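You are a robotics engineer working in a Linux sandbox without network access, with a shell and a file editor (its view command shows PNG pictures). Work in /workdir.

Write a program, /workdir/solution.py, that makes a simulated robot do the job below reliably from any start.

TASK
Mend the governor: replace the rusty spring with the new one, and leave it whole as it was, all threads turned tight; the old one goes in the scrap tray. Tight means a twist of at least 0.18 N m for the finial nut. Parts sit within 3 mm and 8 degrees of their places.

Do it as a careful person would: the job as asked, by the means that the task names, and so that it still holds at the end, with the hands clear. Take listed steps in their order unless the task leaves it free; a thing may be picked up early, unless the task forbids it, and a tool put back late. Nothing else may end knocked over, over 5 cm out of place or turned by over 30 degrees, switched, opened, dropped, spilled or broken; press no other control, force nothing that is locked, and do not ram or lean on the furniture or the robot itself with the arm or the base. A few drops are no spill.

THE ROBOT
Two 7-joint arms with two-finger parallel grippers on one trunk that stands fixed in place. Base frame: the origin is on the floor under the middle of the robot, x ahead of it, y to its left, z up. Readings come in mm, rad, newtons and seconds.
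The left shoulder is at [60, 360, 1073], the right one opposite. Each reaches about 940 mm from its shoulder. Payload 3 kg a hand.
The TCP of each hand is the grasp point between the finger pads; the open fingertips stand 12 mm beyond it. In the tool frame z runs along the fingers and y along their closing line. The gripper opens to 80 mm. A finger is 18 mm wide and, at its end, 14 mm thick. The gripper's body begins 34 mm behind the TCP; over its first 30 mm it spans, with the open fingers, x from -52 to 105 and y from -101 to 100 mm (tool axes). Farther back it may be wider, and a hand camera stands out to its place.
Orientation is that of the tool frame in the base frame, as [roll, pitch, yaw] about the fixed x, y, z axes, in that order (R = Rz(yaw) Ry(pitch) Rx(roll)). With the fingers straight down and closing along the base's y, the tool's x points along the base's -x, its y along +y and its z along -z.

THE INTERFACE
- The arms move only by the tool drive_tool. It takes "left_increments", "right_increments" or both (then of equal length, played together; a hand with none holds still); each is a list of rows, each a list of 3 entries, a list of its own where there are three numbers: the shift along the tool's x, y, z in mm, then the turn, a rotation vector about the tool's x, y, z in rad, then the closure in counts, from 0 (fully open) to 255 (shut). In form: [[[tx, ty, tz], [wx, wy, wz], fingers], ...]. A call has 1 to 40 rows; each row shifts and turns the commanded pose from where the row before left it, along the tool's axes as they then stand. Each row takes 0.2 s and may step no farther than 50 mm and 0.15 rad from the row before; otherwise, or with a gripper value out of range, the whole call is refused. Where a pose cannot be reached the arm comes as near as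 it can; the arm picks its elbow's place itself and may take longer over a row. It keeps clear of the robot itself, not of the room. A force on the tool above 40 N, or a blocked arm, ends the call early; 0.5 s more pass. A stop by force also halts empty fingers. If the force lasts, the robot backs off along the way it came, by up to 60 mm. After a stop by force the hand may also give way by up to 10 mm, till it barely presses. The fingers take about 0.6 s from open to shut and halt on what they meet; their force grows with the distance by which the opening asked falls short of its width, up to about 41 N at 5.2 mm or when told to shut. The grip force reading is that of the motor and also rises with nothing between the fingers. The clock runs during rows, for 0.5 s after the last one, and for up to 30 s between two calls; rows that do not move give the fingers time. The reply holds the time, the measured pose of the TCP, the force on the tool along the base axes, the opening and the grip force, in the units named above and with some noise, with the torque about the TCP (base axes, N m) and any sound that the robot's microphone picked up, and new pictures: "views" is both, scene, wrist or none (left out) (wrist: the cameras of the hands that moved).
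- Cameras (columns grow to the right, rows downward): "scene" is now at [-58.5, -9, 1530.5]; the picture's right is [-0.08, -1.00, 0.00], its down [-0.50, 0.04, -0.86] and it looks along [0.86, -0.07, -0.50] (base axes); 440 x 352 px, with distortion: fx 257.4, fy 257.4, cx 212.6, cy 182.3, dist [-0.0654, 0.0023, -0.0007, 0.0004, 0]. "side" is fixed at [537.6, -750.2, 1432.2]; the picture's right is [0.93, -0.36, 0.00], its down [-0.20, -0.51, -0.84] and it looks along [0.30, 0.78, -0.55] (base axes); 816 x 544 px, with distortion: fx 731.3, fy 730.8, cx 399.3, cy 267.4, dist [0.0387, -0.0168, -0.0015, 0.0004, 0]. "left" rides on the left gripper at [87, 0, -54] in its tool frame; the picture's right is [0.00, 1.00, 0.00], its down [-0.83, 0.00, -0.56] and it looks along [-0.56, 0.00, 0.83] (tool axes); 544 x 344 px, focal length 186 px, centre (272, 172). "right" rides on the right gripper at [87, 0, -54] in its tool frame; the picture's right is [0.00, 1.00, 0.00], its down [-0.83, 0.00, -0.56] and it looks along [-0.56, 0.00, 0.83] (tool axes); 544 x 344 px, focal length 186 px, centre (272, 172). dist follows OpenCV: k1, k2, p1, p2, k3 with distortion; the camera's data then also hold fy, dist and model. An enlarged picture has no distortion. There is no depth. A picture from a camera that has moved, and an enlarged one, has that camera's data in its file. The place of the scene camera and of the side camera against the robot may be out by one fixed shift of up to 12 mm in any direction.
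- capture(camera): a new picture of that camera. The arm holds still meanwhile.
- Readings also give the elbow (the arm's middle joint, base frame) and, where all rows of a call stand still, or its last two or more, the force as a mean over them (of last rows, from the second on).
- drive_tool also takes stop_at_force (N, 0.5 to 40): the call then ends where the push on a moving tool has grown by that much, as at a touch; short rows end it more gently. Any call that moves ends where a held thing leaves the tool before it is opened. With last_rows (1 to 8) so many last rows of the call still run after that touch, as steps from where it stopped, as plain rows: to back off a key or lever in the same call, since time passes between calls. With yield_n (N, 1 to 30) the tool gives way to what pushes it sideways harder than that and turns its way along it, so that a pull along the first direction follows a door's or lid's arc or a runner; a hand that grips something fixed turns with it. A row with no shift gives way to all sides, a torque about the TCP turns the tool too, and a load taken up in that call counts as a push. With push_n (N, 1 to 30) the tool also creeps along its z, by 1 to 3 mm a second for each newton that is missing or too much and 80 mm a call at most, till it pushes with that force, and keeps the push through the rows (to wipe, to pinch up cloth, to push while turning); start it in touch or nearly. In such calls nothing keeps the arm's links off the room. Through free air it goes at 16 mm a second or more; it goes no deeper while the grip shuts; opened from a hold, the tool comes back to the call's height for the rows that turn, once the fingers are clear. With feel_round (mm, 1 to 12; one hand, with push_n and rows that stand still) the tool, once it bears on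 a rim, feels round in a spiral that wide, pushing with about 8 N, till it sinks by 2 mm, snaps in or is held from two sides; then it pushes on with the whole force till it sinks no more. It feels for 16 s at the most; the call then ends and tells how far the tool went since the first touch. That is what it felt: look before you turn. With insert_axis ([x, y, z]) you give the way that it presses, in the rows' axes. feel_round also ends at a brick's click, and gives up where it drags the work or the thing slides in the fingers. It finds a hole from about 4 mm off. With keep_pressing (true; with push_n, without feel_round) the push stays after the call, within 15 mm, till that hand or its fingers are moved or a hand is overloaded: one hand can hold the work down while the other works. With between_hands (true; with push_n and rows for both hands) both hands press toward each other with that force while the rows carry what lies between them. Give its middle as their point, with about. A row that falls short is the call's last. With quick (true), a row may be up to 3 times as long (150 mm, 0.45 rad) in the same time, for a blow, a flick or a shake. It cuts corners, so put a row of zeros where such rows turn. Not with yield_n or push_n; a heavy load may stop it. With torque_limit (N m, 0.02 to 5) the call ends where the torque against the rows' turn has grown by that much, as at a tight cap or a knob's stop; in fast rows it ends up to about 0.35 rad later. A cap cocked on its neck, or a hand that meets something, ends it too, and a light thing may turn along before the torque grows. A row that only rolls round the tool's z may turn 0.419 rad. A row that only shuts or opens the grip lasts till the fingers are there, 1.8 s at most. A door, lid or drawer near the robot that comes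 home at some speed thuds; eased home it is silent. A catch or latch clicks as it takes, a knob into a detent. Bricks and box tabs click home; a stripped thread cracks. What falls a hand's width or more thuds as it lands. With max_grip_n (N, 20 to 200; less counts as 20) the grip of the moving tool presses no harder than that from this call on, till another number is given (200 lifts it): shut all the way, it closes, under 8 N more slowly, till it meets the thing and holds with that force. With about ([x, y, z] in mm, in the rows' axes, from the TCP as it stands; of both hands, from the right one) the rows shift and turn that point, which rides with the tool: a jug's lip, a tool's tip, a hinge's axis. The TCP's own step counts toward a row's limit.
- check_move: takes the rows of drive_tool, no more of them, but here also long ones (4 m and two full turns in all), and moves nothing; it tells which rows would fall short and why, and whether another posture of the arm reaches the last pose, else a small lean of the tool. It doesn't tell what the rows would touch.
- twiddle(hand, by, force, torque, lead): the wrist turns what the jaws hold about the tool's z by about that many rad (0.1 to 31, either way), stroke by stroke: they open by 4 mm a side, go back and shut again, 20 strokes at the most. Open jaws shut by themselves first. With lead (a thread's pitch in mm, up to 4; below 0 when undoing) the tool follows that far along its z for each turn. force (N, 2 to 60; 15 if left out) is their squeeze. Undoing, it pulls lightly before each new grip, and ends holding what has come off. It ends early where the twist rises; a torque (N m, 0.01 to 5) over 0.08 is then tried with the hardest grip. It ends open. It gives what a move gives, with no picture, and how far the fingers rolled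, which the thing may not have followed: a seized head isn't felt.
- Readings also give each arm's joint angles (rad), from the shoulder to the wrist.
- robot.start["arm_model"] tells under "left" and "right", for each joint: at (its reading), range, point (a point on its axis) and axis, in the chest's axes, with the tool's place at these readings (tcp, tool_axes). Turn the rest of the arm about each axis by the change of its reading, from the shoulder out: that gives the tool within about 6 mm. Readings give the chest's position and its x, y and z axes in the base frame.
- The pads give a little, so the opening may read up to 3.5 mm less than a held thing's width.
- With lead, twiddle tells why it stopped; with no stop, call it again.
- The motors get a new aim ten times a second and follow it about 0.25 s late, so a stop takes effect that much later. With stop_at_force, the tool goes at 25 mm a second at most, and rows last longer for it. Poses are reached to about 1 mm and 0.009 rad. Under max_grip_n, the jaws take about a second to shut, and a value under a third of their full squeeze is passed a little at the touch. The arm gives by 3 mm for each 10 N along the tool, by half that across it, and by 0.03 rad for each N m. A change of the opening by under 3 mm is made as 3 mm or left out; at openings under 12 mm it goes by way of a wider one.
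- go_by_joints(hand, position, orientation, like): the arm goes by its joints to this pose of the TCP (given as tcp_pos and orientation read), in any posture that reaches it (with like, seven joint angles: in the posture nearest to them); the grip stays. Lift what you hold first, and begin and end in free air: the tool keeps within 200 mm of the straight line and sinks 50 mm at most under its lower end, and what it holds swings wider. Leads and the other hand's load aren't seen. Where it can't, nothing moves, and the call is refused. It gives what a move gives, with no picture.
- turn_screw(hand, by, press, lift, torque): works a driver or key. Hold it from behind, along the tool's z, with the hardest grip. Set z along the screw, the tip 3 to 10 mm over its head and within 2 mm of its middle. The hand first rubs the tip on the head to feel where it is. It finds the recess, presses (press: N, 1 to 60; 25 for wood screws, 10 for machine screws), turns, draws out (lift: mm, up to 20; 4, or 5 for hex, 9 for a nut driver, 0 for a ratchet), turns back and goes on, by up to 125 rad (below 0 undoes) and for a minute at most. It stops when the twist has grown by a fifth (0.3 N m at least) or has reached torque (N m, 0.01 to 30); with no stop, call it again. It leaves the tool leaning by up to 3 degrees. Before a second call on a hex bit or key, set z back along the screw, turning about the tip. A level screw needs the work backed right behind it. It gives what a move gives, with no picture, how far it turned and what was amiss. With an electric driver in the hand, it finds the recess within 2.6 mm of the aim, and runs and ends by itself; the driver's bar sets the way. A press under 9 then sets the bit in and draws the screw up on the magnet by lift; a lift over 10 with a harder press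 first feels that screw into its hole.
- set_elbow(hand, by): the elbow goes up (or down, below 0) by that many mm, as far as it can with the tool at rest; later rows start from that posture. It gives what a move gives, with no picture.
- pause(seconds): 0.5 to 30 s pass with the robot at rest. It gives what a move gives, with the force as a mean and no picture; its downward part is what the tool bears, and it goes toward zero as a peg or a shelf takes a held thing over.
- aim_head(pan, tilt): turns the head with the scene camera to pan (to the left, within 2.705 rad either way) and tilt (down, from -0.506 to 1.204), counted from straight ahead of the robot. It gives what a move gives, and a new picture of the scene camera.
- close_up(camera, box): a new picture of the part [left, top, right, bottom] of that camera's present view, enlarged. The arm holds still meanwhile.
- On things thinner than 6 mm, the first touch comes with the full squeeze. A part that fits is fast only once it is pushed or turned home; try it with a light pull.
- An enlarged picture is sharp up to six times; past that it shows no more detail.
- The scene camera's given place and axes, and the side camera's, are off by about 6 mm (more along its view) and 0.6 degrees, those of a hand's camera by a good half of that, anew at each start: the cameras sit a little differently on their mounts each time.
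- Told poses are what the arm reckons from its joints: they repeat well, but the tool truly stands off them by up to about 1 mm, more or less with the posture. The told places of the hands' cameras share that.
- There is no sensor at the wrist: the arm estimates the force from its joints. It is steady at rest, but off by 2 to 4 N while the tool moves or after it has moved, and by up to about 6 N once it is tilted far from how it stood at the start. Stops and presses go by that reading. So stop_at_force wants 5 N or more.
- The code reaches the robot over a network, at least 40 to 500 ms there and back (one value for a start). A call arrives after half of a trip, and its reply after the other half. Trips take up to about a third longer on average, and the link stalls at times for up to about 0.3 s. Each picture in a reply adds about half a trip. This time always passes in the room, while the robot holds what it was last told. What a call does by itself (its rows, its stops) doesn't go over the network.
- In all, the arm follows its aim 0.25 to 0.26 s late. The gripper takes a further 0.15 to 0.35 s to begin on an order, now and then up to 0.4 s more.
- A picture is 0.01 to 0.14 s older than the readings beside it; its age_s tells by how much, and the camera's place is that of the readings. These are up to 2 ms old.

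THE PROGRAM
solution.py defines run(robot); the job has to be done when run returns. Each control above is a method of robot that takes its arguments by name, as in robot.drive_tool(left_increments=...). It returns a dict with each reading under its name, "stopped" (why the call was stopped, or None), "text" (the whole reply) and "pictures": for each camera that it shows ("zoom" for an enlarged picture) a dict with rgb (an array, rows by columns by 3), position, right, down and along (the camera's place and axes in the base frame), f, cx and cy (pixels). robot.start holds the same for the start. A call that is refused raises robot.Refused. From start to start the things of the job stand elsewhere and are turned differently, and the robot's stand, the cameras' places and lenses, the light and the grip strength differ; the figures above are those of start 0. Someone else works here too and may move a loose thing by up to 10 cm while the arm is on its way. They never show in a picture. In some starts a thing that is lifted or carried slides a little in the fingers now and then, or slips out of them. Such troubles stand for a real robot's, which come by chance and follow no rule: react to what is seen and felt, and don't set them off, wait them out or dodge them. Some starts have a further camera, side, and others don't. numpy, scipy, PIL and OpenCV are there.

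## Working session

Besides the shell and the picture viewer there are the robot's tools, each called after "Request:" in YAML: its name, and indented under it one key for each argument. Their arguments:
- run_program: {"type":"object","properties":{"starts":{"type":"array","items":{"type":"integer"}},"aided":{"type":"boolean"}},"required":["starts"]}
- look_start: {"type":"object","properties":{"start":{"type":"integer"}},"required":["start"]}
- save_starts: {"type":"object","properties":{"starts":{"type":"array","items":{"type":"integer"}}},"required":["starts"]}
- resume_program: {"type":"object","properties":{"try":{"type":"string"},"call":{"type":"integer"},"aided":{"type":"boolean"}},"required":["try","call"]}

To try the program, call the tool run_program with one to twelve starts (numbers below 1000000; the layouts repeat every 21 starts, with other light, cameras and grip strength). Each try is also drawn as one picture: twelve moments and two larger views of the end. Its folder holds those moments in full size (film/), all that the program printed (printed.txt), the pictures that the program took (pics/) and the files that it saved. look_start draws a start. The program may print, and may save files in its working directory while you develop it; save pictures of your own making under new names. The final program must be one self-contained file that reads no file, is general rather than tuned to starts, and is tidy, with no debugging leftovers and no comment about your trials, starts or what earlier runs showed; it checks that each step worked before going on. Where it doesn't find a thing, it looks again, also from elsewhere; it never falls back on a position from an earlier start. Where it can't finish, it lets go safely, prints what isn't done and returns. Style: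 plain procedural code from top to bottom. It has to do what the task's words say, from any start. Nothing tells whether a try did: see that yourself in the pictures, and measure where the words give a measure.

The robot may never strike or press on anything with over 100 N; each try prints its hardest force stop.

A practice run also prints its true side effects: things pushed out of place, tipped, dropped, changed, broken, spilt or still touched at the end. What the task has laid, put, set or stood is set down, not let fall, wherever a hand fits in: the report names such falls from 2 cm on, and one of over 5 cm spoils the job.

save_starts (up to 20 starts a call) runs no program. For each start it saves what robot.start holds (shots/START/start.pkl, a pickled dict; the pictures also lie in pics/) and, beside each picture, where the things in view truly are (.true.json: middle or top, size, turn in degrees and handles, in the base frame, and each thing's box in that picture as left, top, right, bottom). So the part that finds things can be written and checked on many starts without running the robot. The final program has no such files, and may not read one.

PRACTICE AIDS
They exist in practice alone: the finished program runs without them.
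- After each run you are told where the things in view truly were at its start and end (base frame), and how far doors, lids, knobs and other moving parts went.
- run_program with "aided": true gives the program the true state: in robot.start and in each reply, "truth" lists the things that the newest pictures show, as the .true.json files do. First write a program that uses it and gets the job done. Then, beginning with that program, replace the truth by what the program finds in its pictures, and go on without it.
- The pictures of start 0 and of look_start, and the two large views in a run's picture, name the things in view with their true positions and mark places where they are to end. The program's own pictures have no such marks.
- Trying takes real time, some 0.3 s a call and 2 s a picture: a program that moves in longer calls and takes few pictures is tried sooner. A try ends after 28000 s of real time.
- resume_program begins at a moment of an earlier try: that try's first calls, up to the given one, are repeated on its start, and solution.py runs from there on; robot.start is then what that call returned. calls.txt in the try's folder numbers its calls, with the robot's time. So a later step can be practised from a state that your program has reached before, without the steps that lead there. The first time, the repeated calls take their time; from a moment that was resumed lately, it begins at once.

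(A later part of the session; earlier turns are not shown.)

```bash
cd /workdir && ls dev dev/src runs && wc -l dev/src/* && cat dev/mk.sh && cat dev/src/10_head.py dev/src/20_geom.py dev/src/30_arm.py dev/src/35_model.py
```

```text
dev:
col.py
dbg.py
fake.py
grid.py
ik0.py
last.sh
lib0.py
list.py
mk.sh
mont.py
off.py
s1.py
src
src_v0
t1.py
t10.py
t11.py
t2.py
t3.py
t4.py
t5.py
t6.py
t7.py
t8.py
t9.py
t_coarse.py
t_dim.py
t_dims.py
t_dump.py
t_gov.py
t_map.py
t_plan.py
t_s0.py
tile.py
vis.py

dev/src:
10_head.py
20_geom.py
30_arm.py
35_model.py
40_vision.py
42_fit.py
44_map.py
50_motion.py
55_look.py
60_steps.py

runs:
003_start1
004_start1
005_start0
006_start1
007_start1
008_start1
009_start1
010_start1
011_start1
012_start1
013_start1
014_start1
015_start1
016_start1
017_start1
019_start0
019_start1
019_start4
020_start10
020_start12
020_start14
020_start18
020_start27
020_start3
020_start32
020_start37
020_start41
021_start1
022_start10
022_start11
022_start12
022_start13
022_start14
022_start2
022_start4
022_start5
022_start6
022_start7
022_start8
022_start9
023_start11
023_start13
023_start14
023_start15
023_start16
023_start4
023_start5
023_start7
023_start8
023_start9
   39 dev/src/10_head.py
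   49 dev/src/20_geom.py
  121 dev/src/30_arm.py
   96 dev/src/35_model.py
   63 dev/src/40_vision.py
  132 dev/src/42_fit.py
  108 dev/src/44_map.py
  161 dev/src/50_motion.py
  202 dev/src/55_look.py
  334 dev/src/60_steps.py
 1305 total
#!/bin/bash
cd /workdir
if [ "$1" = final ]; then cat dev/src/*.py > solution.py; else cat dev/src/*.py dev/dbg.py "$@" > solution.py; fi
python -m py_compile solution.py && (python -m pyflakes solution.py 2>/dev/null || true)
"""Mends the governor: the rusty spring comes out, the new one goes in, the nut is turned tight.

Lengths are in mm, forces in N. A pose is a 4x4 matrix in the base frame. A part's own frame
has its origin in the middle of its foot and z along its bore.
"""
from itertools import chain, islice, product
from types import SimpleNamespace

import cv2
import numpy as np
from scipy import ndimage
from scipy.spatial import cKDTree
from scipy.spatial.transform import Rotation

UP = np.array([0.0, 0.0, 1.0])

# The things of the job. seat: the height of the foot over the bench when assembled; radius: where
# the fingers take it; period: the turn after which it looks the same; rests: the tilts at which it
# can lie; grips: the hand's tilt against the bore, the height taken, and how far the hand stays back.
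SPRING_GRIPS = [(50, 25, 0), (57, 25, 0), (80, 18, 7), (70, 19, 7), (90, 18, 7), (60, 19, 7), (50, 19, 7),
                (0, 25, 0), (12, 25, 0), (-12, 25, 0), (22, 25, 0), (-22, 25, 0), (35, 25, 0)]
THINGS = {
    "rusty spring": SimpleNamespace(colour="copper", seat=72, length=27, radius=10.8, period=0, rests=(0, 90),
                                    grips=SPRING_GRIPS),
    "new spring": SimpleNamespace(colour="blue", seat=72, length=27, radius=10.8, period=0, rests=(0, 90),
                                  grips=SPRING_GRIPS),
    "sleeve": SimpleNamespace(colour="copper", seat=100, length=20, radius=12.8, period=0, rests=(0, 90),
                              grips=[(48, 20, 0), (80, 11, 5), (65, 12, 5), (48, 13, 6), (0, 18, 0), (25, 18, 0)]),
    "head": SimpleNamespace(colour="brass", seat=120, length=52, radius=12.0, period=120, rests=(0, 70, 110, 180),
                            grips=[(0, 53, 0), (25, 51, 0), (50, 49, 2), (70, 48, 4)]),
    "nut": SimpleNamespace(colour="brass", seat=172, length=26, radius=13.5, period=0, rests=(0, 90, 120),
                           grips=[(0, 14, 0), (20, 12, 3), (42, 8, 7), (80, 6, 5)]),
    "tray": SimpleNamespace(colour="red", length=23, radius=65.0, period=180, rests=(0,)),
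}
SPINDLE_TIP = 182       # over the bench
PITCH, THREAD = 1.25, 7   # of the nut's thread, and how far the nut goes down it
TWIST = 0.25            # N m
HOVER = 45              # the hand stands back by this much for its last look at a part
HUES = {"brass": (30, 52), "copper": (12, 31), "warm": (14, 52), "red": (-14, 12), "blue": (200, 232)}


# ---------------------------------------------------------------- geometry

def pose_at(place=(0, 0, 0), turn=(0, 0, 0)):
    pose = np.eye(4)
    pose[:3, :3] = Rotation.from_rotvec(turn).as_matrix()
    pose[:3, 3] = place
    return pose


def carried(pose, points):
    """The points of a thing that stands at this pose."""
    return points @ pose[:3, :3].T + pose[:3, 3]


def shifted(pose, shift):
    moved = pose.copy()
    moved[:3, 3] += shift
    return moved


def hand_pose(place, heading, tilt):
    """The tool with its camera toward the heading and its fingers leaning that way (degrees)."""
    turned = pose_at(place, UP * np.radians(heading))
    return turned @ pose_at(turn=(0, -np.radians(tilt), 0)) @ pose_at(turn=(np.pi, 0, 0))


def leaning(axis):
    """The shortest turn that takes the vertical to this axis."""
    normal = np.cross(UP, axis)
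    return normal / (np.linalg.norm(normal) + 1e-12) * np.arctan2(np.linalg.norm(normal), axis[2])


def bearing(vectors):
    return np.arctan2(vectors[..., 1], vectors[..., 0])


def wrapped(angle, period=2 * np.pi):
    return (angle + period / 2) % period - period / 2


def ring(radius, height, count=24):
    angles = np.arange(count) * 2 * np.pi / count
    return np.column_stack([radius * np.cos(angles), radius * np.sin(angles), np.full(count, height)])


def lattice(*axes):
    return np.stack(np.meshgrid(*axes, indexing="ij"), axis=-1).astype(float)


# ---------------------------------------------------------------- the arm, and what it could hit

# The hand without its fingers, as boxes in the tool frame: lowest corner, highest corner.
HAND_BOXES = np.array([
    [[-21, -102, -45], [21, 102, -35]],
    [[-24, -102, -65], [24, 102, -45]],
    [[-28, -102, -90], [28, 102, -65]],
    [[-32, -102, -160], [32, 102, -90]],
    [[-52, -18, -84], [0, 18, -48]],
    [[29, -8, -100], [58, 8, -78]],
    [[58, -8, -90], [83, 8, -70]],
    [[77, -13, -72], [90, 13, -59]],
    [[85, -13, -85], [101, 13, -53]],
    [[98, -13, -77], [111, 13, -64]],
], float)
CORNERS = np.array(list(product((0, 1), repeat=3)))


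def finger_boxes(opening):
    half = opening / 2
    boxes = np.array([[[-9, half, -8], [9, half + 14, 12]], [[-11, half, -34], [11, half + 24, -8]]])
    return np.concatenate([boxes, np.sort(boxes * [1, -1, 1], axis=1)])


def box_corners(boxes):
    return boxes[:, CORNERS, [0, 1, 2]]


def arm_model(start, hand):
    """The joints' axes and the tool at the start readings, in the base frame."""
    model = start["arm_model"][hand]
    chest = pose_at(start["chest position"])
    chest[:3, :3] = np.transpose(start["chest axes"])
    tool = pose_at(model["tcp"])
    tool[:3, :3] = np.transpose(model["tool_axes"])
    axes = np.array(model["axis"]) @ chest[:3, :3].T
    return SimpleNamespace(at=np.array(model["at"]), limits=np.array(model["range"]), tool=chest @ tool, closure=0,
                           points=carried(chest, np.array(model["point"])),
                           axes=axes / np.linalg.norm(axes, axis=1, keepdims=True))


def arm_chain(arm, joints):
    """Tool poses, joint places and joint axes for rows of joint angles."""
    moved = np.tile(np.eye(4), (len(joints), 1, 1))
    points, axes = [], []
    for point, axis, angle in zip(arm.points, arm.axes, (joints - arm.at).T):
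        points.append(moved[:, :3, :3] @ point + moved[:, :3, 3])
        axes.append(moved[:, :3, :3] @ axis)
        step = np.tile(np.eye(4), (len(joints), 1, 1))
        step[:, :3, :3] = Rotation.from_rotvec(np.outer(angle, axis)).as_matrix()
        step[:, :3, 3] = point - step[:, :3, :3] @ point
        moved = moved @ step
    return moved @ arm.tool, np.stack(points, 1), np.stack(axes, 1)


def postures(arm, poses, joints, rounds=30, easing=0.7):
    """Joint angles for tool poses, found from the given ones, and how much room they leave (rad)."""
    middle, half = arm.limits.mean(1), np.ptp(arm.limits, axis=1) / 2
    for turn in range(rounds):
        tools, points, axes = arm_chain(arm, joints)
        twist = Rotation.from_matrix(poses[:, :3, :3] @ tools[:, :3, :3].transpose(0, 2, 1)).as_rotvec()
        error = np.hstack([(poses[:, :3, 3] - tools[:, :3, 3]) / 300, twist])
        rates = np.dstack([np.cross(axes, tools[:, None, :3, 3] - points) / 300, axes])
        inverse = rates @ np.linalg.inv(rates.transpose(0, 2, 1) @ rates + 1e-3 * np.eye(6))
        ease = -0.3 * ((joints - middle) / half) ** 9 - 0.1 * joints * [0, 0, 1, 0, 0, 0, 0]
        ease *= turn < easing * rounds
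        step = ease + np.einsum("nij,nj->ni", inverse, error - np.einsum("nij,ni->nj", rates, ease))
        step *= np.minimum(1, 0.4 / (np.abs(step).max(1, keepdims=True) + 1e-9))
        joints = np.clip(joints + step, *arm.limits.T)
    room = (half - np.abs(joints - middle)) - [0, 0, 0, 0.45, 0, 0, 0]
    return joints, np.where(np.linalg.norm(error, axis=1) < 0.005, room.min(1), -1.0)


def natural_postures(arm, poses):
    """The same with the elbow up: the start posture, swung toward each pose and rolled to it."""
    swing = bearing(poses[:, :3, 3] - arm.points[0]) - bearing(arm.tool[:3, 3] - arm.points[0])
    roll = np.array([spin_of(pose) for pose in poses]) - spin_of(arm.tool) - swing
    joints = np.tile(arm.at, (len(poses), 1))
    joints[:, 0] += swing * np.sign(arm.axes[0, 2])
    middle = arm.limits[6].mean()
    joints[:, 6] = middle + wrapped(joints[:, 6] + roll * np.sign(arm.axes[6, 2]) - middle)
    return postures(arm, poses, joints)


def spin_of(pose):
    """The heading that the tool's x would have with the fingers brought straight down."""
    x_axis = Rotation.from_rotvec(-leaning(-pose[:3, 2])).apply(pose[:3, 0])
    return bearing(x_axis)


def box_gap(boxes, balls):
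    outside = np.maximum(boxes[:, None, 0] - balls[:, :3], balls[:, :3] - boxes[:, None, 1])
    return (np.linalg.norm(np.maximum(outside, 0), axis=2) - balls[:, 3]).min(initial=99.0)


def rod_gap(start, end, radius, balls):
    along = np.clip((balls[:, :3] - start) @ (end - start) / ((end - start) @ (end - start)), 0, 1)
    distance = np.linalg.norm(balls[:, :3] - start - np.outer(along, end - start), axis=1)
    return (distance - balls[:, 3]).min(initial=199.0) - radius


def clearances(job, pose, joints, opening, solids):
    """How far fingers, hand and forearm stay beyond their safety margins; below 0 is too near."""
    def near(balls):
        local = np.column_stack([carried(np.linalg.inv(pose), balls[:, :3]), balls[:, 3]])
        return local[(np.abs(local[:, :3] - [30, 0, -55]) < [125, 145, 110]).all(1)]

    def over_bench(boxes):
        return carried(pose, box_corners(boxes))[..., 2].min() - job.bench

    fingers, things = finger_boxes(opening), near(solids)
    _, (points,), (axes,) = arm_chain(job.arm, joints[None])
    wrist, flange = points[5], carried(pose, np.array([[0, 0, -150.0], [0, 0, -240.0]]))
    rods = [(flange[0], flange[1], 47), (points[6], wrist, 50), (wrist, points[3], 62),
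            (wrist - 80 * axes[5], wrist + 80 * axes[5], 50)]
    return np.array([box_gap(fingers, things) - 1.5, 10 * (over_bench(fingers) - 1),
                     box_gap(HAND_BOXES, things) - 3, box_gap(HAND_BOXES, near(job.clutter)) - 3,
                     over_bench(HAND_BOXES) - 6, min(rod_gap(*rod, solids) for rod in rods) - 3,
                     min(min(rod[0][2], rod[1][2]) - rod[2] for rod in rods) - job.bench - 20])


# ---------------------------------------------------------------- the things on the bench

BALL_CENTRES = ring(28.0, 20.0, 3) * [-1, 1, 1]      # of the head, whose x axis points between two balls
BALL_RADIUS = 9.1
BOLTS = lattice([-39, 39], [-29, 29], [11]).reshape(-1, 3)
TRAY = np.array([50.5, 65.2, 23.0])                  # half width, half length, height


def drum(radius, bottom, top):
    return np.vstack([ring(radius, bottom, 48), ring(radius, top, 48)])


def globe(centre, radius):
    return centre + np.vstack([ring(radius * np.cos(a), radius * np.sin(a)) for a in np.linspace(-1.45, 1.45, 13)])


def shape_of(name):
    """The convex pieces that have the thing's colour, and its other pieces."""
    if name == "tray":
        corners = lattice([-1, 1], [-1, 1], [0]).reshape(-1, 1, 3)
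        rims = [corners * (TRAY - 9) + ring(radius, height) for radius, height in ((8, 0), (9, TRAY[2]))]
        return [np.reshape(rims, (-1, 3))], []
    if name == "head":
        hubs = [drum(13, 0, 6), drum(7, 6, 40), drum(12, 40, 52)]
        return [globe(centre, BALL_RADIUS) for centre in BALL_CENTRES], hubs
    if name == "nut":
        return [drum(13.3, 0, 11), np.vstack([ring(3, 16), ring(5.1, 20), ring(0.8, 26)])], [drum(8, 11, 13)]
    return [drum(THINGS[name].radius, 0, THINGS[name].length)], []


def middle_of(name, pose):
    return carried(pose, UP * THINGS[name].length / 2)


def lowest_of(name, pose):
    return carried(pose, np.vstack(sum(shape_of(name), [])))[:, 2].min()


def resting(name, spot, heading, tilt):
    """The pose of a thing that rests on the spot, tilted toward the heading (degrees)."""
    pose = pose_at(turn=UP * np.radians(heading)) @ pose_at(turn=(0, np.radians(tilt), 0))
    return shifted(pose, spot - [*middle_of(name, pose)[:2], lowest_of(name, pose)])


def seat_of(job, name):
    """The part's pose in the whole governor."""
    return job.stand @ pose_at(UP * THINGS[name].seat, UP * np.radians(30))


def alike(name, pose):
    """The poses in which the part would take up the same room, its bore pointing the same way."""
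    return [pose @ pose_at(turn=UP * np.radians(angle)) for angle in range(0, 360, THINGS[name].period or 10)]


def on_spindle(job, pose):
    return np.linalg.norm((pose - job.stand)[:2, 3]) < 8 and pose[2, 3] > job.bench + 60


def balls_at(points, radius):
    points = np.reshape(points, (-1, 3))
    return np.column_stack([points, np.full(len(points), radius)])


def solid_of(name, pose):
    if name == "tray":
        grid = lattice(np.linspace(-1, 1, 15), np.linspace(-1, 1, 19), [1]) * (TRAY - [3, 3, 1])
        return balls_at(carried(pose, np.vstack([*grid[[0, -1], :, 0], *grid[:, [0, -1], 0]])), 3.0)
    part = THINGS[name]
    heights = np.arange(4, 14 if name == "nut" else part.length, 6.0)
    rim = np.vstack([ring(part.radius - 4, height, 8) for height in heights])
    balls = [balls_at(carried(pose, rim), 4.0), balls_at(carried(pose, UP * (part.length - 5)), 5.0)]
    if name == "head":
        balls.append(balls_at(carried(pose, BALL_CENTRES), BALL_RADIUS))
    return np.vstack(balls)


def stand_solid(stand):
    """Base plate, bolts, pedestal, gear, pulley and spindle; the stand's x points at the pulley."""
    pulley = np.vstack([ring(13, reach, 10)[:, [2, 0, 1]] + 53 * UP for reach in (48, 55)])
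    pedestal = np.vstack([ring(*level, 14) for level in ((17, 9), (14, 26), (13, 36), (13, 46), (12, 67))])
    shapes = [(lattice(np.linspace(-44, 44, 15), np.linspace(-34, 34, 12), [4]), 4), (pedestal, 5),
              (BOLTS - 2 * UP, 6), (lattice([20, 32], [0], [40, 53]), 10), (pulley, 6),
              (lattice([0], [0], np.arange(72, SPINDLE_TIP - 3, 3)), 4)]
    return np.vstack([balls_at(carried(stand, points), radius) for points, radius in shapes])


def solids(job, *without):
    """All that is known to stand on the bench, as rows of x, y, z and radius."""
    loose = [solid_of(name, pose) for name, pose in job.places.items() if name not in without]
    return np.vstack([job.tall, stand_solid(job.stand), *loose])


def gap_between(balls, others):
    return (np.linalg.norm(balls[:, None, :3] - others[:, :3], axis=2) - balls[:, 3:] - others[:, 3]).min()
```

```bash
cd /workdir && cat dev/src/50_motion.py dev/src/55_look.py
```

```text
# ---------------------------------------------------------------- moving

def call(job, control, **arguments):
    reply = getattr(job.robot, control)(**arguments)
    if "t" in reply:
        job.readings = reply
    return reply


def reading(job, name):
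    return np.array(job.readings[f"{job.hand}_{name}"], float)


def tool_pose(job):
    return pose_at(reading(job, "tcp_pos"), Rotation.from_euler("xyz", reading(job, "orientation")).as_rotvec())


def way(start, goal, stride, spin=0.0):
    """Poses in even steps from start to goal; the hand rolls the way round that is nearest to spin."""
    first, last = leaning(-start[:3, 2]), leaning(-goal[:3, 2])
    spin += wrapped(spin_of(goal) - spin_of(start) - spin)
    shift = goal[:3, 3] - start[:3, 3]
    count = int(max(np.linalg.norm(shift) / stride, (abs(spin) + np.linalg.norm(last - first)) / 0.13)) + 1
    return [pose_at(start[:3, 3] + part * shift, first + part * (last - first))
            @ hand_pose((0, 0, 0), np.degrees(spin_of(start) + part * spin), 0)
            for part in np.linspace(0, 1, count + 1)]


def rows_along(job, poses):
    steps = [np.linalg.inv(before) @ after for before, after in zip(poses, poses[1:])]
    return [[step[:3, 3].tolist(), Rotation.from_matrix(step[:3, :3]).as_rotvec().tolist(), job.arm.closure]
            for step in steps]


def drive(job, rows, **options):
    """Plays the rows and returns why they were stopped, or None."""
    for first in range(0, len(rows), 40):
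        reply = call(job, "drive_tool", **{f"{job.hand}_increments": rows[first:first + 40]}, **options)
        if reply["stopped"]:
            return reply["stopped"]
    return None


def move_straight(job, goal, stride=20, **options):
    return drive(job, rows_along(job, way(tool_pose(job), goal, stride)), **options)


def closure_for(opening):
    return int(round(255 * (1 - opening / 80)))


def set_opening(job, opening):
    job.arm.closure = closure_for(opening)
    drive(job, [[[0, 0, 0], [0, 0, 0], job.arm.closure]])


def within_reach(job, poses):
    """Asks the robot whether the arm would follow these poses, which begin at its present one."""
    keep = np.unique(np.linspace(0, len(poses) - 1, 40).round().astype(int))
    reply = job.robot.check_move(**{f"{job.hand}_increments": rows_along(job, [poses[i] for i in keep])})
    return not reply.get(f"{job.hand} hand would fall short")


def way_is_free(job, legs, things):
    """Follows the legs with the arm's model and tries hand, arm and load against the things.

    The first leg, which rises, may be as tight as its start; those that go across keep more room.
    """
    joints, opening, room = reading(job, "joint angles")[None], float(reading(job, "grip_width")), [1.0]
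    at_start = clearances(job, legs[0][0], joints[0], opening, things)
    for leg, needed in zip(legs, (np.minimum(at_start, 0) - 1, 6, 6, 6, -1)):
        for pose in leg[1:]:
            joints, room = postures(job.arm, pose[None], joints, 6, 0.0 if room[0] > 0.15 else 0.7)
            if room[0] < -0.3 or (clearances(job, pose, joints[0], opening, things) < needed).any():
                return False
            if job.held and gap_between(solid_of(job.held, pose @ job.in_hand), things) < np.max(needed):
                return False
    return True


def toward_shoulder(job, point):
    line = (job.arm.points[0] - point) * [1, 1, 0]
    return line / np.linalg.norm(line)


def raised(job, pose, level):
    """The pose lifted to this level at least, and drawn in as far as the arm's length then asks."""
    lifted = shifted(pose, UP * max(level - pose[2, 3], 0))
    before, after = (carried(each, -207 * UP) - job.arm.points[0] for each in (pose, lifted))
    flat_reach = np.sqrt(max(max(790 ** 2, before @ before) - after[2] ** 2, 0))
    return shifted(lifted, max(np.linalg.norm(after[:2]) - flat_reach, 0) * toward_shoulder(job, pose[:3, 3]))


def plan_route(job, goal):
    """Legs that go up, across and down to the goal, no higher than needed; None if there are none."""
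    start, things, shoulder = tool_pose(job), solids(job), job.arm.points[0]
    joints, _ = natural_postures(job.arm, goal[None])
    spin = (joints[0, 6] - reading(job, "joint angles")[6]) * np.sign(job.arm.axes[6, 2])
    spin += wrapped(bearing(goal[:3, 3] - shoulder) - bearing(start[:3, 3] - shoulder))
    lowest = max(min(start[2, 3], goal[2, 3]), job.bench + 100)
    for draw, level in product((0, 100), np.arange(lowest, max(lowest, job.bench + 340) + 1, 30)):
        high = [raised(job, pose, level) for pose in (start, goal)]
        drawn = [shifted(pose, draw * toward_shoulder(job, pose[:3, 3])) for pose in high]
        stops = [start, high[0], *drawn, high[1], goal]
        stride = 20 if job.held or level < job.bench + 280 else 35
        legs = [way(stops[i], stops[i + 1], stride, spin if i == 2 else 0.0) for i in range(5)]
        if way_is_free(job, legs, things) and within_reach(job, [start] + [pose for leg in legs for pose in leg[1:]]):
            return [leg for leg in legs if not np.allclose(leg[0], leg[-1], atol=1e-3)]
    return None


def lift_elbow(job):
    """The elbow drifts aside as the hand rolls; this brings it back up."""
    joints, room = natural_postures(job.arm, tool_pose(job)[None])
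    sunk = arm_chain(job.arm, joints)[1][0, 3] - arm_chain(job.arm, reading(job, "joint angles")[None])[1][0, 3]
    if room[0] > 0 and np.linalg.norm(sunk) > 70 and sunk[2] > 5:
        call(job, "set_elbow", hand=job.hand, by=float(sunk[2]))


def travel(job, goal):
    """Goes to the goal through free air and tells whether the hand got there."""
    lift_elbow(job)
    legs = plan_route(job, goal)
    if legs is None:
        return False
    for leg in legs:
        if drive(job, rows_along(job, leg)):
            return False
    return np.linalg.norm(tool_pose(job)[:3, 3] - goal[:3, 3]) < 5


def ranked(job, poses, opening, things, lift=0.0, wishes=0.0):
    """The indices of the poses that the hand can take and rise from, the roomiest first."""
    poses = np.array(poses)
    joints, room = natural_postures(job.arm, poses)
    raised = np.array([shifted(pose, UP * lift) for pose in poses])
    room = np.minimum(room, postures(job.arm, raised, joints, 15)[1])
    gaps = np.array([clearances(job, pose, angles, opening, things).min() if spare > 0.03 else -1.0
                     for pose, angles, spare in zip(poses, joints, room)])
    roll = np.abs(joints[:, 6] - reading(job, "joint angles")[6])
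    merit = np.sqrt(np.clip(gaps, 0, 15) / 15) + np.minimum(room, 0.5) * 1.5 - 0.05 * roll + wishes
    return [i for i in np.argsort(-merit) if gaps[i] > 0]


def take_arm(job, hand):
    job.hand, job.arm = hand, job.arms[hand]


def rest_arm(job):
    """Brings the hand up and back to a place before its own shoulder."""
    side = np.sign(job.arm.points[0, 1])
    if not travel(job, hand_pose(job.arm.points[0] + [330, 20 * side, 190], 180, 0)):
        move_straight(job, raised(job, tool_pose(job), job.bench + 340), 10, stop_at_force=10)


def change_arm(job, hand):
    if hand != job.hand:
        rest_arm(job)
        take_arm(job, hand)


# ---------------------------------------------------------------- looking with the hand's camera

def eye_of(start, hand):
    """The hand's camera: its told seat on the tool, and the correction to that once it is known."""
    view = view_of(start["pictures"][hand])
    tool = pose_at(start[f"{hand}_tcp_pos"], Rotation.from_euler("xyz", start[f"{hand}_orientation"]).as_rotvec())
    return SimpleNamespace(seat=np.linalg.inv(tool) @ view.told, mount=np.eye(4), cast=view.cast, f=view.f,
                           centre=view.centre)


def camera_at(job, tool):
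    eye = job.eyes[job.hand]
    return SimpleNamespace(pose=tool @ eye.seat @ eye.mount, f=eye.f, centre=eye.centre, dist=(0, 0))


def look(job, point=None, span=100):
    """A new view: all that the camera sees, or so many mm round the point, enlarged."""
    eye, tool = job.eyes[job.hand], tool_pose(job)
    if point is None:
        picture = call(job, "capture", camera=job.hand)["pictures"][job.hand]
    else:
        camera = camera_at(job, tool)
        depth = (point - camera.pose[:3, 3]) @ camera.pose[:3, 2]
        half = eye.centre * np.clip(span / 2 / depth * eye.f / eye.centre[1], 1 / 6, 0.9)
        middle = np.clip(pixels(camera, point), half, 2 * eye.centre - half)
        box = np.concatenate([middle - half, middle + half]).astype(int).tolist()
        picture = call(job, "close_up", camera=job.hand, box=box)["pictures"]["zoom"]
    view = view_of(picture, eye.cast, eye.mount)
    view.covers = list(carried(tool, box_corners(finger_boxes(float(reading(job, "grip_width"))))))
    return view


def circle_over(job, centre, height):
    """Turns the hand over the centre so that its camera faces four ways, and yields at each."""
    toward = toward_shoulder(job, centre)
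    sense = np.sign(job.arm.axes[6, 2])
    rolled = np.sign(reading(job, "joint angles")[6] - job.arm.limits[6].mean()) or 1
    for turn in rolled * sense * np.array([135, 45, -45, -135]):
        heading = np.degrees(bearing(toward)) - 45 * sense + turn
        if travel(job, hand_pose(centre + 70 * toward + height * UP, heading, 0)):
            yield


def span_of(name):
    return {"tray": 170, "head": 85}.get(name, 50)


def two_views(job, name, point, span):
    """Enlarged views of a thing at this point, from two sides that nothing hides."""
    things, views = solids(job, name), []
    heights = (170, 240) if name == "tray" else (90, 150, 230)
    poses = [hand_pose(point + back * toward_shoulder(job, point) + height * UP, heading, 0)
             for back, height, heading in product((0, 70, 150), heights, range(0, 360, 30))]

    def worth(pose):
        camera = camera_at(job, pose)
        eye = camera.pose[:3, 3]
        line = (eye - point) / np.linalg.norm(eye - point)
        across, down = pixels(camera, point) / camera.centre - 1
        if abs(across) > 0.6 or not -0.7 < down < 0.1 or rod_gap(point + 35 * line, eye, 18, things) < 0:
            return -9.0
        apart = min([0.9] + [np.linalg.norm(line + rays(view, pixels(view, point)[None])) for view in views])
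        return 3 * apart - np.linalg.norm(eye - point) / 150 - 2 * abs(line[2] - 0.8)

    for _ in range(2):
        order = ranked(job, poses, float(reading(job, "grip_width")), solids(job), 0, [worth(pose) for pose in poses])
        if any(travel(job, poses[i]) for i in order[:5]):
            views.append(look(job, point, span))
    return views


def examine(job, name, spot):
    """How the thing lies near this spot of the bench, and how well the views bear that out."""
    thing = THINGS[name]
    views = two_views(job, name, spot + 14 * UP, 45 + span_of(name))
    guesses = [resting(name, spot + 3 * UP, heading, tilt) for tilt in thing.rests
               for heading in range(0, 360 if tilt % 180 else thing.period or 1, 20 if thing.period else 30)]
    pose, found = best_pose(name, views, guesses, [6, 6, 5, 0, 0, 0.3])
    lowest = lowest_of(name, pose) - job.bench
    if lowest < 3:
        pose, found = best_pose(name, views, [shifted(pose, -lowest * UP)], [3, 3, 0, 0, 0, 0.1])
    return pose, found


def seen_on_spindle(job, name):
    """Looks whether a part that was lost over the spindle is on it, and notes it if so."""
    seat = seat_of(job, name)
    guesses = [shifted(pose, height * UP) for height in np.arange(0, SPINDLE_TIP - THINGS[name].seat, 7)
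               for pose in ([seat @ pose_at(turn=UP * turn) for turn in np.arange(0, 2, 0.35)] if name == "head" else [seat])]
    views = two_views(job, name, middle_of(name, seat), 120)
    pose, found = best_pose(name, views, guesses, [0.5, 0.5, 4, 0, 0, 0.2])
    if found > 0.5 and pose[2, 3] > seat[2, 3] - 3:
        job.places[name] = pose
    return name in job.places


def find(job, name, views=()):
    """Seeks a thing, in these views first and then from other places, and notes its pose."""
    job.places.pop(name, None)
    if job.lost_over_spindle and seen_on_spindle(job, name):
        return
    for offset in ((0, 0, 0), (0, 0, 0), (-60, 90, 30), (-60, -90, 30)):
        views = views or [look(job) for _ in circle_over(job, job.stand[:3, 3] + offset, 300)]
        if len(views) > 2:
            map_bench(job, views)
            trials = []
            for spot in likely_places(job, name, views)[:3]:
                trials.append(examine(job, name, spot))
                if trials[-1][1] > 0.7:
                    break
            pose, found = max(trials, key=lambda trial: trial[1], default=(None, 0))
            if found > 0.55:
                job.places[name] = pose
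                return
        views = ()
    raise RuntimeError(f"the {name} is nowhere to be seen")


def learn_eye(job, name):
    """Finds how the helping hand's camera sits from a part whose pose is known; forgets that if it is gone."""
    pose = job.places[name]
    views = two_views(job, name, middle_of(name, pose), 110)
    _, mount, found = fit_with_camera(views, THINGS[name].colour, *shape_of(name), pose, [0.5, 0.5, 0.5, 0])
    if found > 0.5:
        job.eyes[job.hand].mount = mount
    else:
        del job.places[name]


def confirm(job, name):
    """Looks from where the hand is whether the thing is at its noted pose; corrects or forgets that."""
    pose = job.places.pop(name)
    view = look(job, middle_of(name, pose), 30 + span_of(name))
    spread = [0.5, 0.5, 4, 0, 0, 0.1] if on_spindle(job, pose) else [4, 4, 0.3, 0, 0, 0.15]
    job.lost_over_spindle = on_spindle(job, pose)
    pose, found = best_pose(name, [view], [pose], spread)
    if found > 0.4:
        job.places[name] = pose
    return name in job.places


def fit_governor(job, views, stand):
    """Finds the whole governor's pose and the seat of the camera that took these views."""
    head, nut = pose_at(UP * THINGS["head"].seat, UP * np.radians(30)), pose_at(UP * THINGS["nut"].seat)
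    (balls, hubs), (knobs, _) = shape_of("head"), shape_of("nut")
    pieces = [carried(head, ball) for ball in balls] + [carried(nut, knob) for knob in knobs]
    covers = [carried(head, hub) for hub in hubs] + [drum(13.5, 72, 120), drum(17.5, 64, 72)]
    job.stand, job.eyes[job.hand].mount, found = fit_with_camera(views, "brass", pieces, covers, stand, [5, 5, 10, 0.1])
    job.bench = job.stand[2, 3]
    return found


def survey(job, foot):
    """Measures the governor near this foot and maps the bench; returns the views, or None if it isn't there."""
    job.stand, job.bench, job.tall = pose_at(foot), foot[2], balls_at(foot + 160 * UP, 70)
    pairs, close = [], []
    for _ in circle_over(job, foot, 335):
        high = look(job)
        move_straight(job, shifted(tool_pose(job), -45 * UP))
        pairs.append((high, look(job)))
        close.append(look(job, foot + 150 * UP, 110))
    if len(pairs) < 3 or fit_governor(job, close, rough_governor([high for high, _ in pairs], foot)) < 0.55:
        return None
    views = [view for pair in pairs for view in pair]

    def make_map():
        for view in views:
            view.pose = view.told @ job.eyes[job.hand].mount
        job.stand = pulley_side(job.stand, views)
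        job.tall = tall_things(pairs, job.stand)
        job.places = {name: seat_of(job, name) for name in ("rusty spring", "sleeve", "head", "nut")}
        map_bench(job, views)

    make_map()
    for tilt, height in ((0, 250), (48, 240)):
        poses = [hand_pose(job.stand[:3, 3] + height * UP, heading, tilt) for heading in range(0, 360, 10)]
        if any(travel(job, poses[i]) for i in ranked(job, poses, 80, solids(job))[:5]):
            close.append(look(job, job.stand[:3, 3] + 150 * UP))
    fit_governor(job, close, job.stand)
    make_map()
    return views


def find_governor(job):
    """Spots the governor, chooses the arm that suits it and surveys it; looks round if it must."""
    views = [view_of(job.robot.start["pictures"][camera]) for camera in ("scene", "left", "right")]
    for pan in (0.5, -0.5, 0.0):
        foot, _ = spot_governor(views)
        job.bench = foot[2]
        job.main, job.helper = sorted(job.arms, key=lambda hand: abs(
            np.linalg.norm((foot - job.arms[hand].points[0])[:2]) - 690))
        take_arm(job, job.helper)
        change_arm(job, job.main)
        surveyed = survey(job, foot)
        if surveyed:
            return surveyed
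        views.append(look(job))
        rest_arm(job)
        views.append(view_of(call(job, "aim_head", pan=pan, tilt=0.8)["pictures"]["scene"]))
    raise RuntimeError("the governor is nowhere to be seen")
```

```bash
cd /workdir && cat dev/src/60_steps.py
```

```text
# ---------------------------------------------------------------- choosing grips and places

def grip_of(tilt, height, back):
    """The hand's pose in the part's frame."""
    return hand_pose(UP * height, 0, tilt) @ pose_at(-back * UP)


def opening_for(name):
    return 2 * THINGS[name].radius + 15


def rise_from(job, pose):
    """How far a part has to go straight up from this pose to be free."""
    return job.bench + SPINDLE_TIP + 14 - pose[2, 3] if on_spindle(job, pose) else 30.0


def holds(job, name, poses, grip):
    """Those of the part's poses in which the hand can have it by this grip, the roomiest first."""
    gone = [other for other, pose in job.places.items()
            if on_spindle(job, pose) and THINGS[other].seat >= THINGS[name].seat]
    hands = [pose @ grip for pose in poses]
    return [poses[i] for i in ranked(job, hands, opening_for(name), solids(job, name, *gone), rise_from(job, poses[0]))]


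def seats(job, name, grip):
    """The poses in which this grip lets the working hand seat the part; the nut is turned from above."""
    if job.hand != job.main or (name == "nut" and grip[2, 2] > -0.99):
        return []
    return holds(job, name, alike(name, seat_of(job, name)), grip)


def grasps(job, name, place, direct):
    """Yields the part's pose with a grip that takes it there; if direct, one that can also seat it."""
    poses = alike(name, place)
    if THINGS[name].rests == (0, 90) and place[2, 2] < 0.5:
        poses += alike(name, place @ pose_at(UP * THINGS[name].length, (np.pi, 0, 0)))
    for grip in (grip_of(*numbers) for numbers in THINGS[name].grips):
        possible = holds(job, name, poses, grip)
        if possible and bool(seats(job, name, grip)) == direct:
            for pose in possible[:9:3]:
                yield pose, grip


def all_grasps(job, name):
    for direct in (True,) if on_spindle(job, job.places[name]) else (True, False):
        yield from grasps(job, name, job.places[name], direct)


def parking_spots(job, name):
    """Bare spots near the governor that leave room for taking up the other parts, the best first."""
    cells, bare = bench_cells(job)[::5, ::5].reshape(-1, 3), job.bare[::5, ::5].ravel()
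    loose = [other for other, pose in job.places.items()
             if other not in ("tray", "rusty spring") and not on_spindle(job, pose)]
    room = lattice([-20, 20], np.arange(-90, 91, 30), [-60, -110, -160, -210])
    kept = [balls_at(carried(pose @ grip, room), 25) for other in loose for pose, grip in islice(all_grasps(job, other), 1)]
    kept = np.vstack([job.tall, *kept, *(balls_at(middle_of(other, job.places[other]), 45) for other in loose)])
    size = 38 if name == "head" else 14
    distance = np.linalg.norm(cells - job.stand[:3, 3], axis=1)
    usable = (bare > size + 8) & (distance > 75) & (distance < 200)
    cells, bare, distance = cells[usable], bare[usable] - size, distance[usable]
    apart = np.array([gap_between(balls_at(cell + 20 * UP, size), kept) for cell in cells])
    reach = np.linalg.norm((cells - job.arms[job.main].points[0])[:, :2], axis=1)
    merit = np.minimum(bare, 45) + np.minimum(apart, 45) - 0.1 * distance - 0.15 * np.maximum(np.abs(reach - 600) - 80, 0)
    return [cells[i] for i in np.argsort(-merit) if apart[i] > 0]


def parking_poses(job, name):
    """Yields poses on the bench in which the held part can be left and taken up again."""
    hand, grip = job.hand, np.linalg.inv(job.in_hand)
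    spots = parking_spots(job, name)
    for tilt, spot in product((0, 90), spots[:120:2]):
        for pose in holds(job, name, [resting(name, spot, heading, tilt) for heading in range(0, 360, 10)], grip)[:4:3]:
            take_arm(job, job.main)
            fetchable = next(grasps(job, name, pose, True), None)
            take_arm(job, hand)
            if fetchable:
                yield pose


def tray_poses(job, name):
    """Yields poses in the middle of the tray, the part leaning no more than the hand needs."""
    floor = job.places["tray"][:3, 3] + 4 * UP
    for tilt in (14, 30, 50, 90):
        poses = [resting(name, floor, heading, tilt) for heading in range(0, 360, 10)]
        yield from holds(job, name, poses, np.linalg.inv(job.in_hand))[:4:3]


# ---------------------------------------------------------------- handling the parts

def holding(job):
    """Tells whether the part is still between the fingers, and notes it if it is gone."""
    if job.held and abs(reading(job, "grip_width") - 2 * THINGS[job.held].radius) > 4:
        print(f"The {job.held} is not in the fingers.")
        job.held, job.lost_over_spindle = None, np.linalg.norm((held_pose(job) - job.stand)[:2, 3]) < 40
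    return job.held is not None


def held_pose(job):
    return tool_pose(job) @ job.in_hand


def rise(job, height, **options):
    return move_straight(job, shifted(tool_pose(job), height * UP), **options)


def open_and_back_off(job, name):
    job.held = None
    set_opening(job, opening_for(name))
    move_straight(job, tool_pose(job) @ pose_at(-HOVER * UP), 12)


def turn_nut(job, sense, **options):
    """Turns the nut down (1) or up (-1) in strokes, the hand keeping level with it, and ends holding it."""
    height, turned = held_pose(job)[2, 3] - job.bench, 0.0
    for _ in range(8):
        reply = call(job, "twiddle", hand=job.hand, by=sense * 12.5, force=22, lead=sense * PITCH, **options)
        if reading(job, "grip_width") < 2 * THINGS["nut"].radius + 3:
            break
        job.arm.closure = closure_for(opening_for("nut"))
        turned += reply["fingers rolled"]
        foot = np.clip(height - turned * PITCH / (2 * np.pi), THINGS["nut"].seat, THINGS["nut"].seat + THREAD)
        tool = tool_pose(job)
        move_straight(job, hand_pose(job.stand[:3, 3] + (foot + 13) * UP, np.degrees(spin_of(tool)), 0), 5)
        job.in_hand = np.linalg.inv(grip_of(0, 13, 0))
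        if reply["stopped"] or abs(turned) > 60:
            break
    set_opening(job, 0)


def approach(job, name, skip):
    """Brings a hand to hover before the part and returns the grasp, passing over so many of the best."""
    for hand in (job.main, job.helper):
        active = job.hand
        take_arm(job, hand)
        choices = list(islice(all_grasps(job, name), skip + 1))
        take_arm(job, active)
        if not choices:
            continue
        change_arm(job, hand)
        if hand == job.helper:
            learn_eye(job, name)
            if name not in job.places:
                return None, None
        set_opening(job, opening_for(name))
        for pose, grip in chain(choices[::-1], islice(all_grasps(job, name), len(choices), 15)):
            if travel(job, pose @ grip @ pose_at(-HOVER * UP)):
                return pose, grip
    raise RuntimeError(f"neither hand finds a way to the {name}")


def pick(job, name, skip):
    """Tries to take the part and to lift it free."""
    pose, grip = approach(job, name, skip)
    if pose is None:
        return
    job.places[name] = pose
    if not on_spindle(job, pose) and not confirm(job, name):
        return
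    pose = job.places[name]
    move_straight(job, pose @ grip @ pose_at(-(HOVER - 8) * UP))
    move_straight(job, pose @ grip, 6, stop_at_force=8)
    miss = (np.linalg.inv(tool_pose(job)) @ pose @ grip)[:3, 3]
    if np.linalg.norm(miss) < 4:
        set_opening(job, 0)
        job.held, job.in_hand = name, shifted(np.linalg.inv(grip), miss * [1, 0, 1])
    if not holding(job):
        open_and_back_off(job, name)
        confirm(job, name)
        return
    del job.places[name]
    if name == "nut" and on_spindle(job, pose):
        turn_nut(job, -1)
    goal = pose[2, 3] + rise_from(job, pose)
    for _ in range(3):
        if not rise(job, goal - held_pose(job)[2, 3], stride=10, stop_at_force=15) or not holding(job):
            return
    raise RuntimeError(f"the {name} sticks")


def check_grip(job):
    """Looks how the part sits between the fingers now."""
    tool, pose = tool_pose(job), held_pose(job)
    view = look(job, middle_of(job.held, pose), 20 + span_of(job.held))
    pose, found = best_pose(job.held, [view], [pose], [1.5, 0, 1.5, 0, 0.05, 0], tool[:3, :3])
    if found > 0.4:
        job.in_hand = np.linalg.inv(tool) @ pose


def carry(job, goals):
    """Brings the held part over the first of these poses that it can reach, and returns that one."""
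    for goal in islice(goals, 12):
        above = shifted(goal, UP * rise_from(job, goal))
        if travel(job, above @ np.linalg.inv(job.in_hand)) and holding(job):
            check_grip(job)
            move_straight(job, above @ np.linalg.inv(job.in_hand))
            return goal if holding(job) else None
        if not holding(job):
            return None
    raise RuntimeError(f"the hand finds no way with the {job.held}")


def lower(job, goal):
    """Lets the held part down till it bears on something; returns how high over the goal it is then."""
    for _ in range(3):
        before = held_pose(job)[2, 3] - goal[2, 3]
        rise(job, -before - 5, stride=6, stop_at_force=6)
        after = held_pose(job)[2, 3] - goal[2, 3]
        if after < 2 or before - after < 2 or not holding(job):
            break
    return after


def let_go(job, name):
    job.places[name] = held_pose(job)
    open_and_back_off(job, name)


def set_down(job, name, goals):
    """Sets the held part down at one of these poses and looks whether it stays there."""
    goal = carry(job, goals)
    if goal is None:
        return
    if lower(job, goal) > 8 and holding(job):
        rise(job, 30)
    elif holding(job):
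        let_go(job, name)
        confirm(job, name)


def feel_for_hole(job):
    down = tool_pose(job)[:3, :3].T @ -UP
    drive(job, [[[0, 0, 0], [0, 0, 0], job.arm.closure]] * 3, push_n=8, feel_round=4, insert_axis=down.tolist())


def put_on_spindle(job, name):
    """Lets the held part down the spindle to its seat, or the nut onto the start of its thread."""
    goal = carry(job, seats(job, name, np.linalg.inv(job.in_hand))[::2])
    if goal is None:
        return
    if name == "nut":
        goal = shifted(goal, UP * THREAD)
    for _ in range(5):
        height = lower(job, goal)
        if height < 1.5 or not holding(job):
            break
        feel_for_hole(job)
        if held_pose(job)[2, 3] > goal[2, 3] + height - 1:
            break
    if not holding(job):
        return
    if held_pose(job)[2, 3] - goal[2, 3] > (2 if name == "nut" else 8):
        rise(job, rise_from(job, held_pose(job)), stride=10, stop_at_force=15)
        return
    if name == "nut":
        job.tight = tighten(job)
    let_go(job, name)
    confirm(job, name)


def tighten(job):
    """Screws the gripped nut down and tells whether it then stands a twist of more than is asked."""
    turn_nut(job, 1, torque=TWIST)
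    stopped = drive(job, [[[0, 0, 0], [0, 0, 0.05], job.arm.closure]] * 12, torque_limit=TWIST)
    return "torque" in (stopped or "")


def put_in_tray(job, name):
    """Makes sure where the tray is, and sets the held part down in it."""
    tray = job.places["tray"]
    pose, found = best_pose("tray", two_views(job, "tray", middle_of("tray", tray), 215), [tray], [6, 6, 0, 0, 0, 0.1])
    if found > 0.45:
        job.places["tray"] = pose
    else:
        job.lost_over_spindle = False
        find(job, "tray")
    if holding(job):
        set_down(job, name, tray_poses(job, name))


def has_arrived(job, name, target):
    pose = job.places[name]
    if target == "bench":
        return not on_spindle(job, pose)
    if target == "tray":
        local = carried(np.linalg.inv(job.places["tray"]), middle_of(name, pose))
        return (np.abs(local) < TRAY - [10, 10, 0]).all()
    error = np.linalg.inv(seat_of(job, name)) @ pose
    turned = name == "head" and abs(wrapped(np.degrees(bearing(error[:3, 0])), 120)) > 6
    return on_spindle(job, pose) and abs(error[2, 3]) < 2.5 and not turned and (name != "nut" or job.tight)


def bring(job, name, target):
    """Gets the part to the bench, the tray or the spindle, from wherever it is."""
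    for attempt in range(10):
        if not holding(job):
            if name not in job.places:
                change_arm(job, job.main)
                find(job, name)
            if has_arrived(job, name, target):
                return
            pick(job, name, attempt // 2)
        if not holding(job):
            continue
        if target == "tray":
            put_in_tray(job, name)
        elif target == "spindle" and seats(job, name, np.linalg.inv(job.in_hand)):
            put_on_spindle(job, name)
        else:
            set_down(job, name, parking_poses(job, name))
    raise RuntimeError(f"the {name} doesn't get to the {target}")


# ---------------------------------------------------------------- the job

def run(robot):
    hands = ("left", "right")
    job = SimpleNamespace(robot=robot, readings=robot.start, arms={hand: arm_model(robot.start, hand) for hand in hands},
                          eyes={hand: eye_of(robot.start, hand) for hand in hands}, stand=pose_at(), tall=np.zeros((0, 4)),
                          clutter=np.zeros((0, 4)), places={}, held=None, tight=False, lost_over_spindle=False)
    steps = [("nut", "bench"), ("head", "bench"), ("sleeve", "bench"), ("rusty spring", "tray"),
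             ("new spring", "spindle"), ("sleeve", "spindle"), ("head", "spindle"), ("nut", "spindle")]
    try:
        views = find_governor(job)
        find(job, "tray", views)
        find(job, "new spring", views)
        while steps:
            bring(job, *steps[0])
            del steps[0]
        print("The governor is mended.")
    except (RuntimeError, robot.Refused) as trouble:
        print(f"Stopped: {trouble}. Not done:", ", ".join(f"{name} to the {target}" for name, target in steps))
    rest_arm(job)
```

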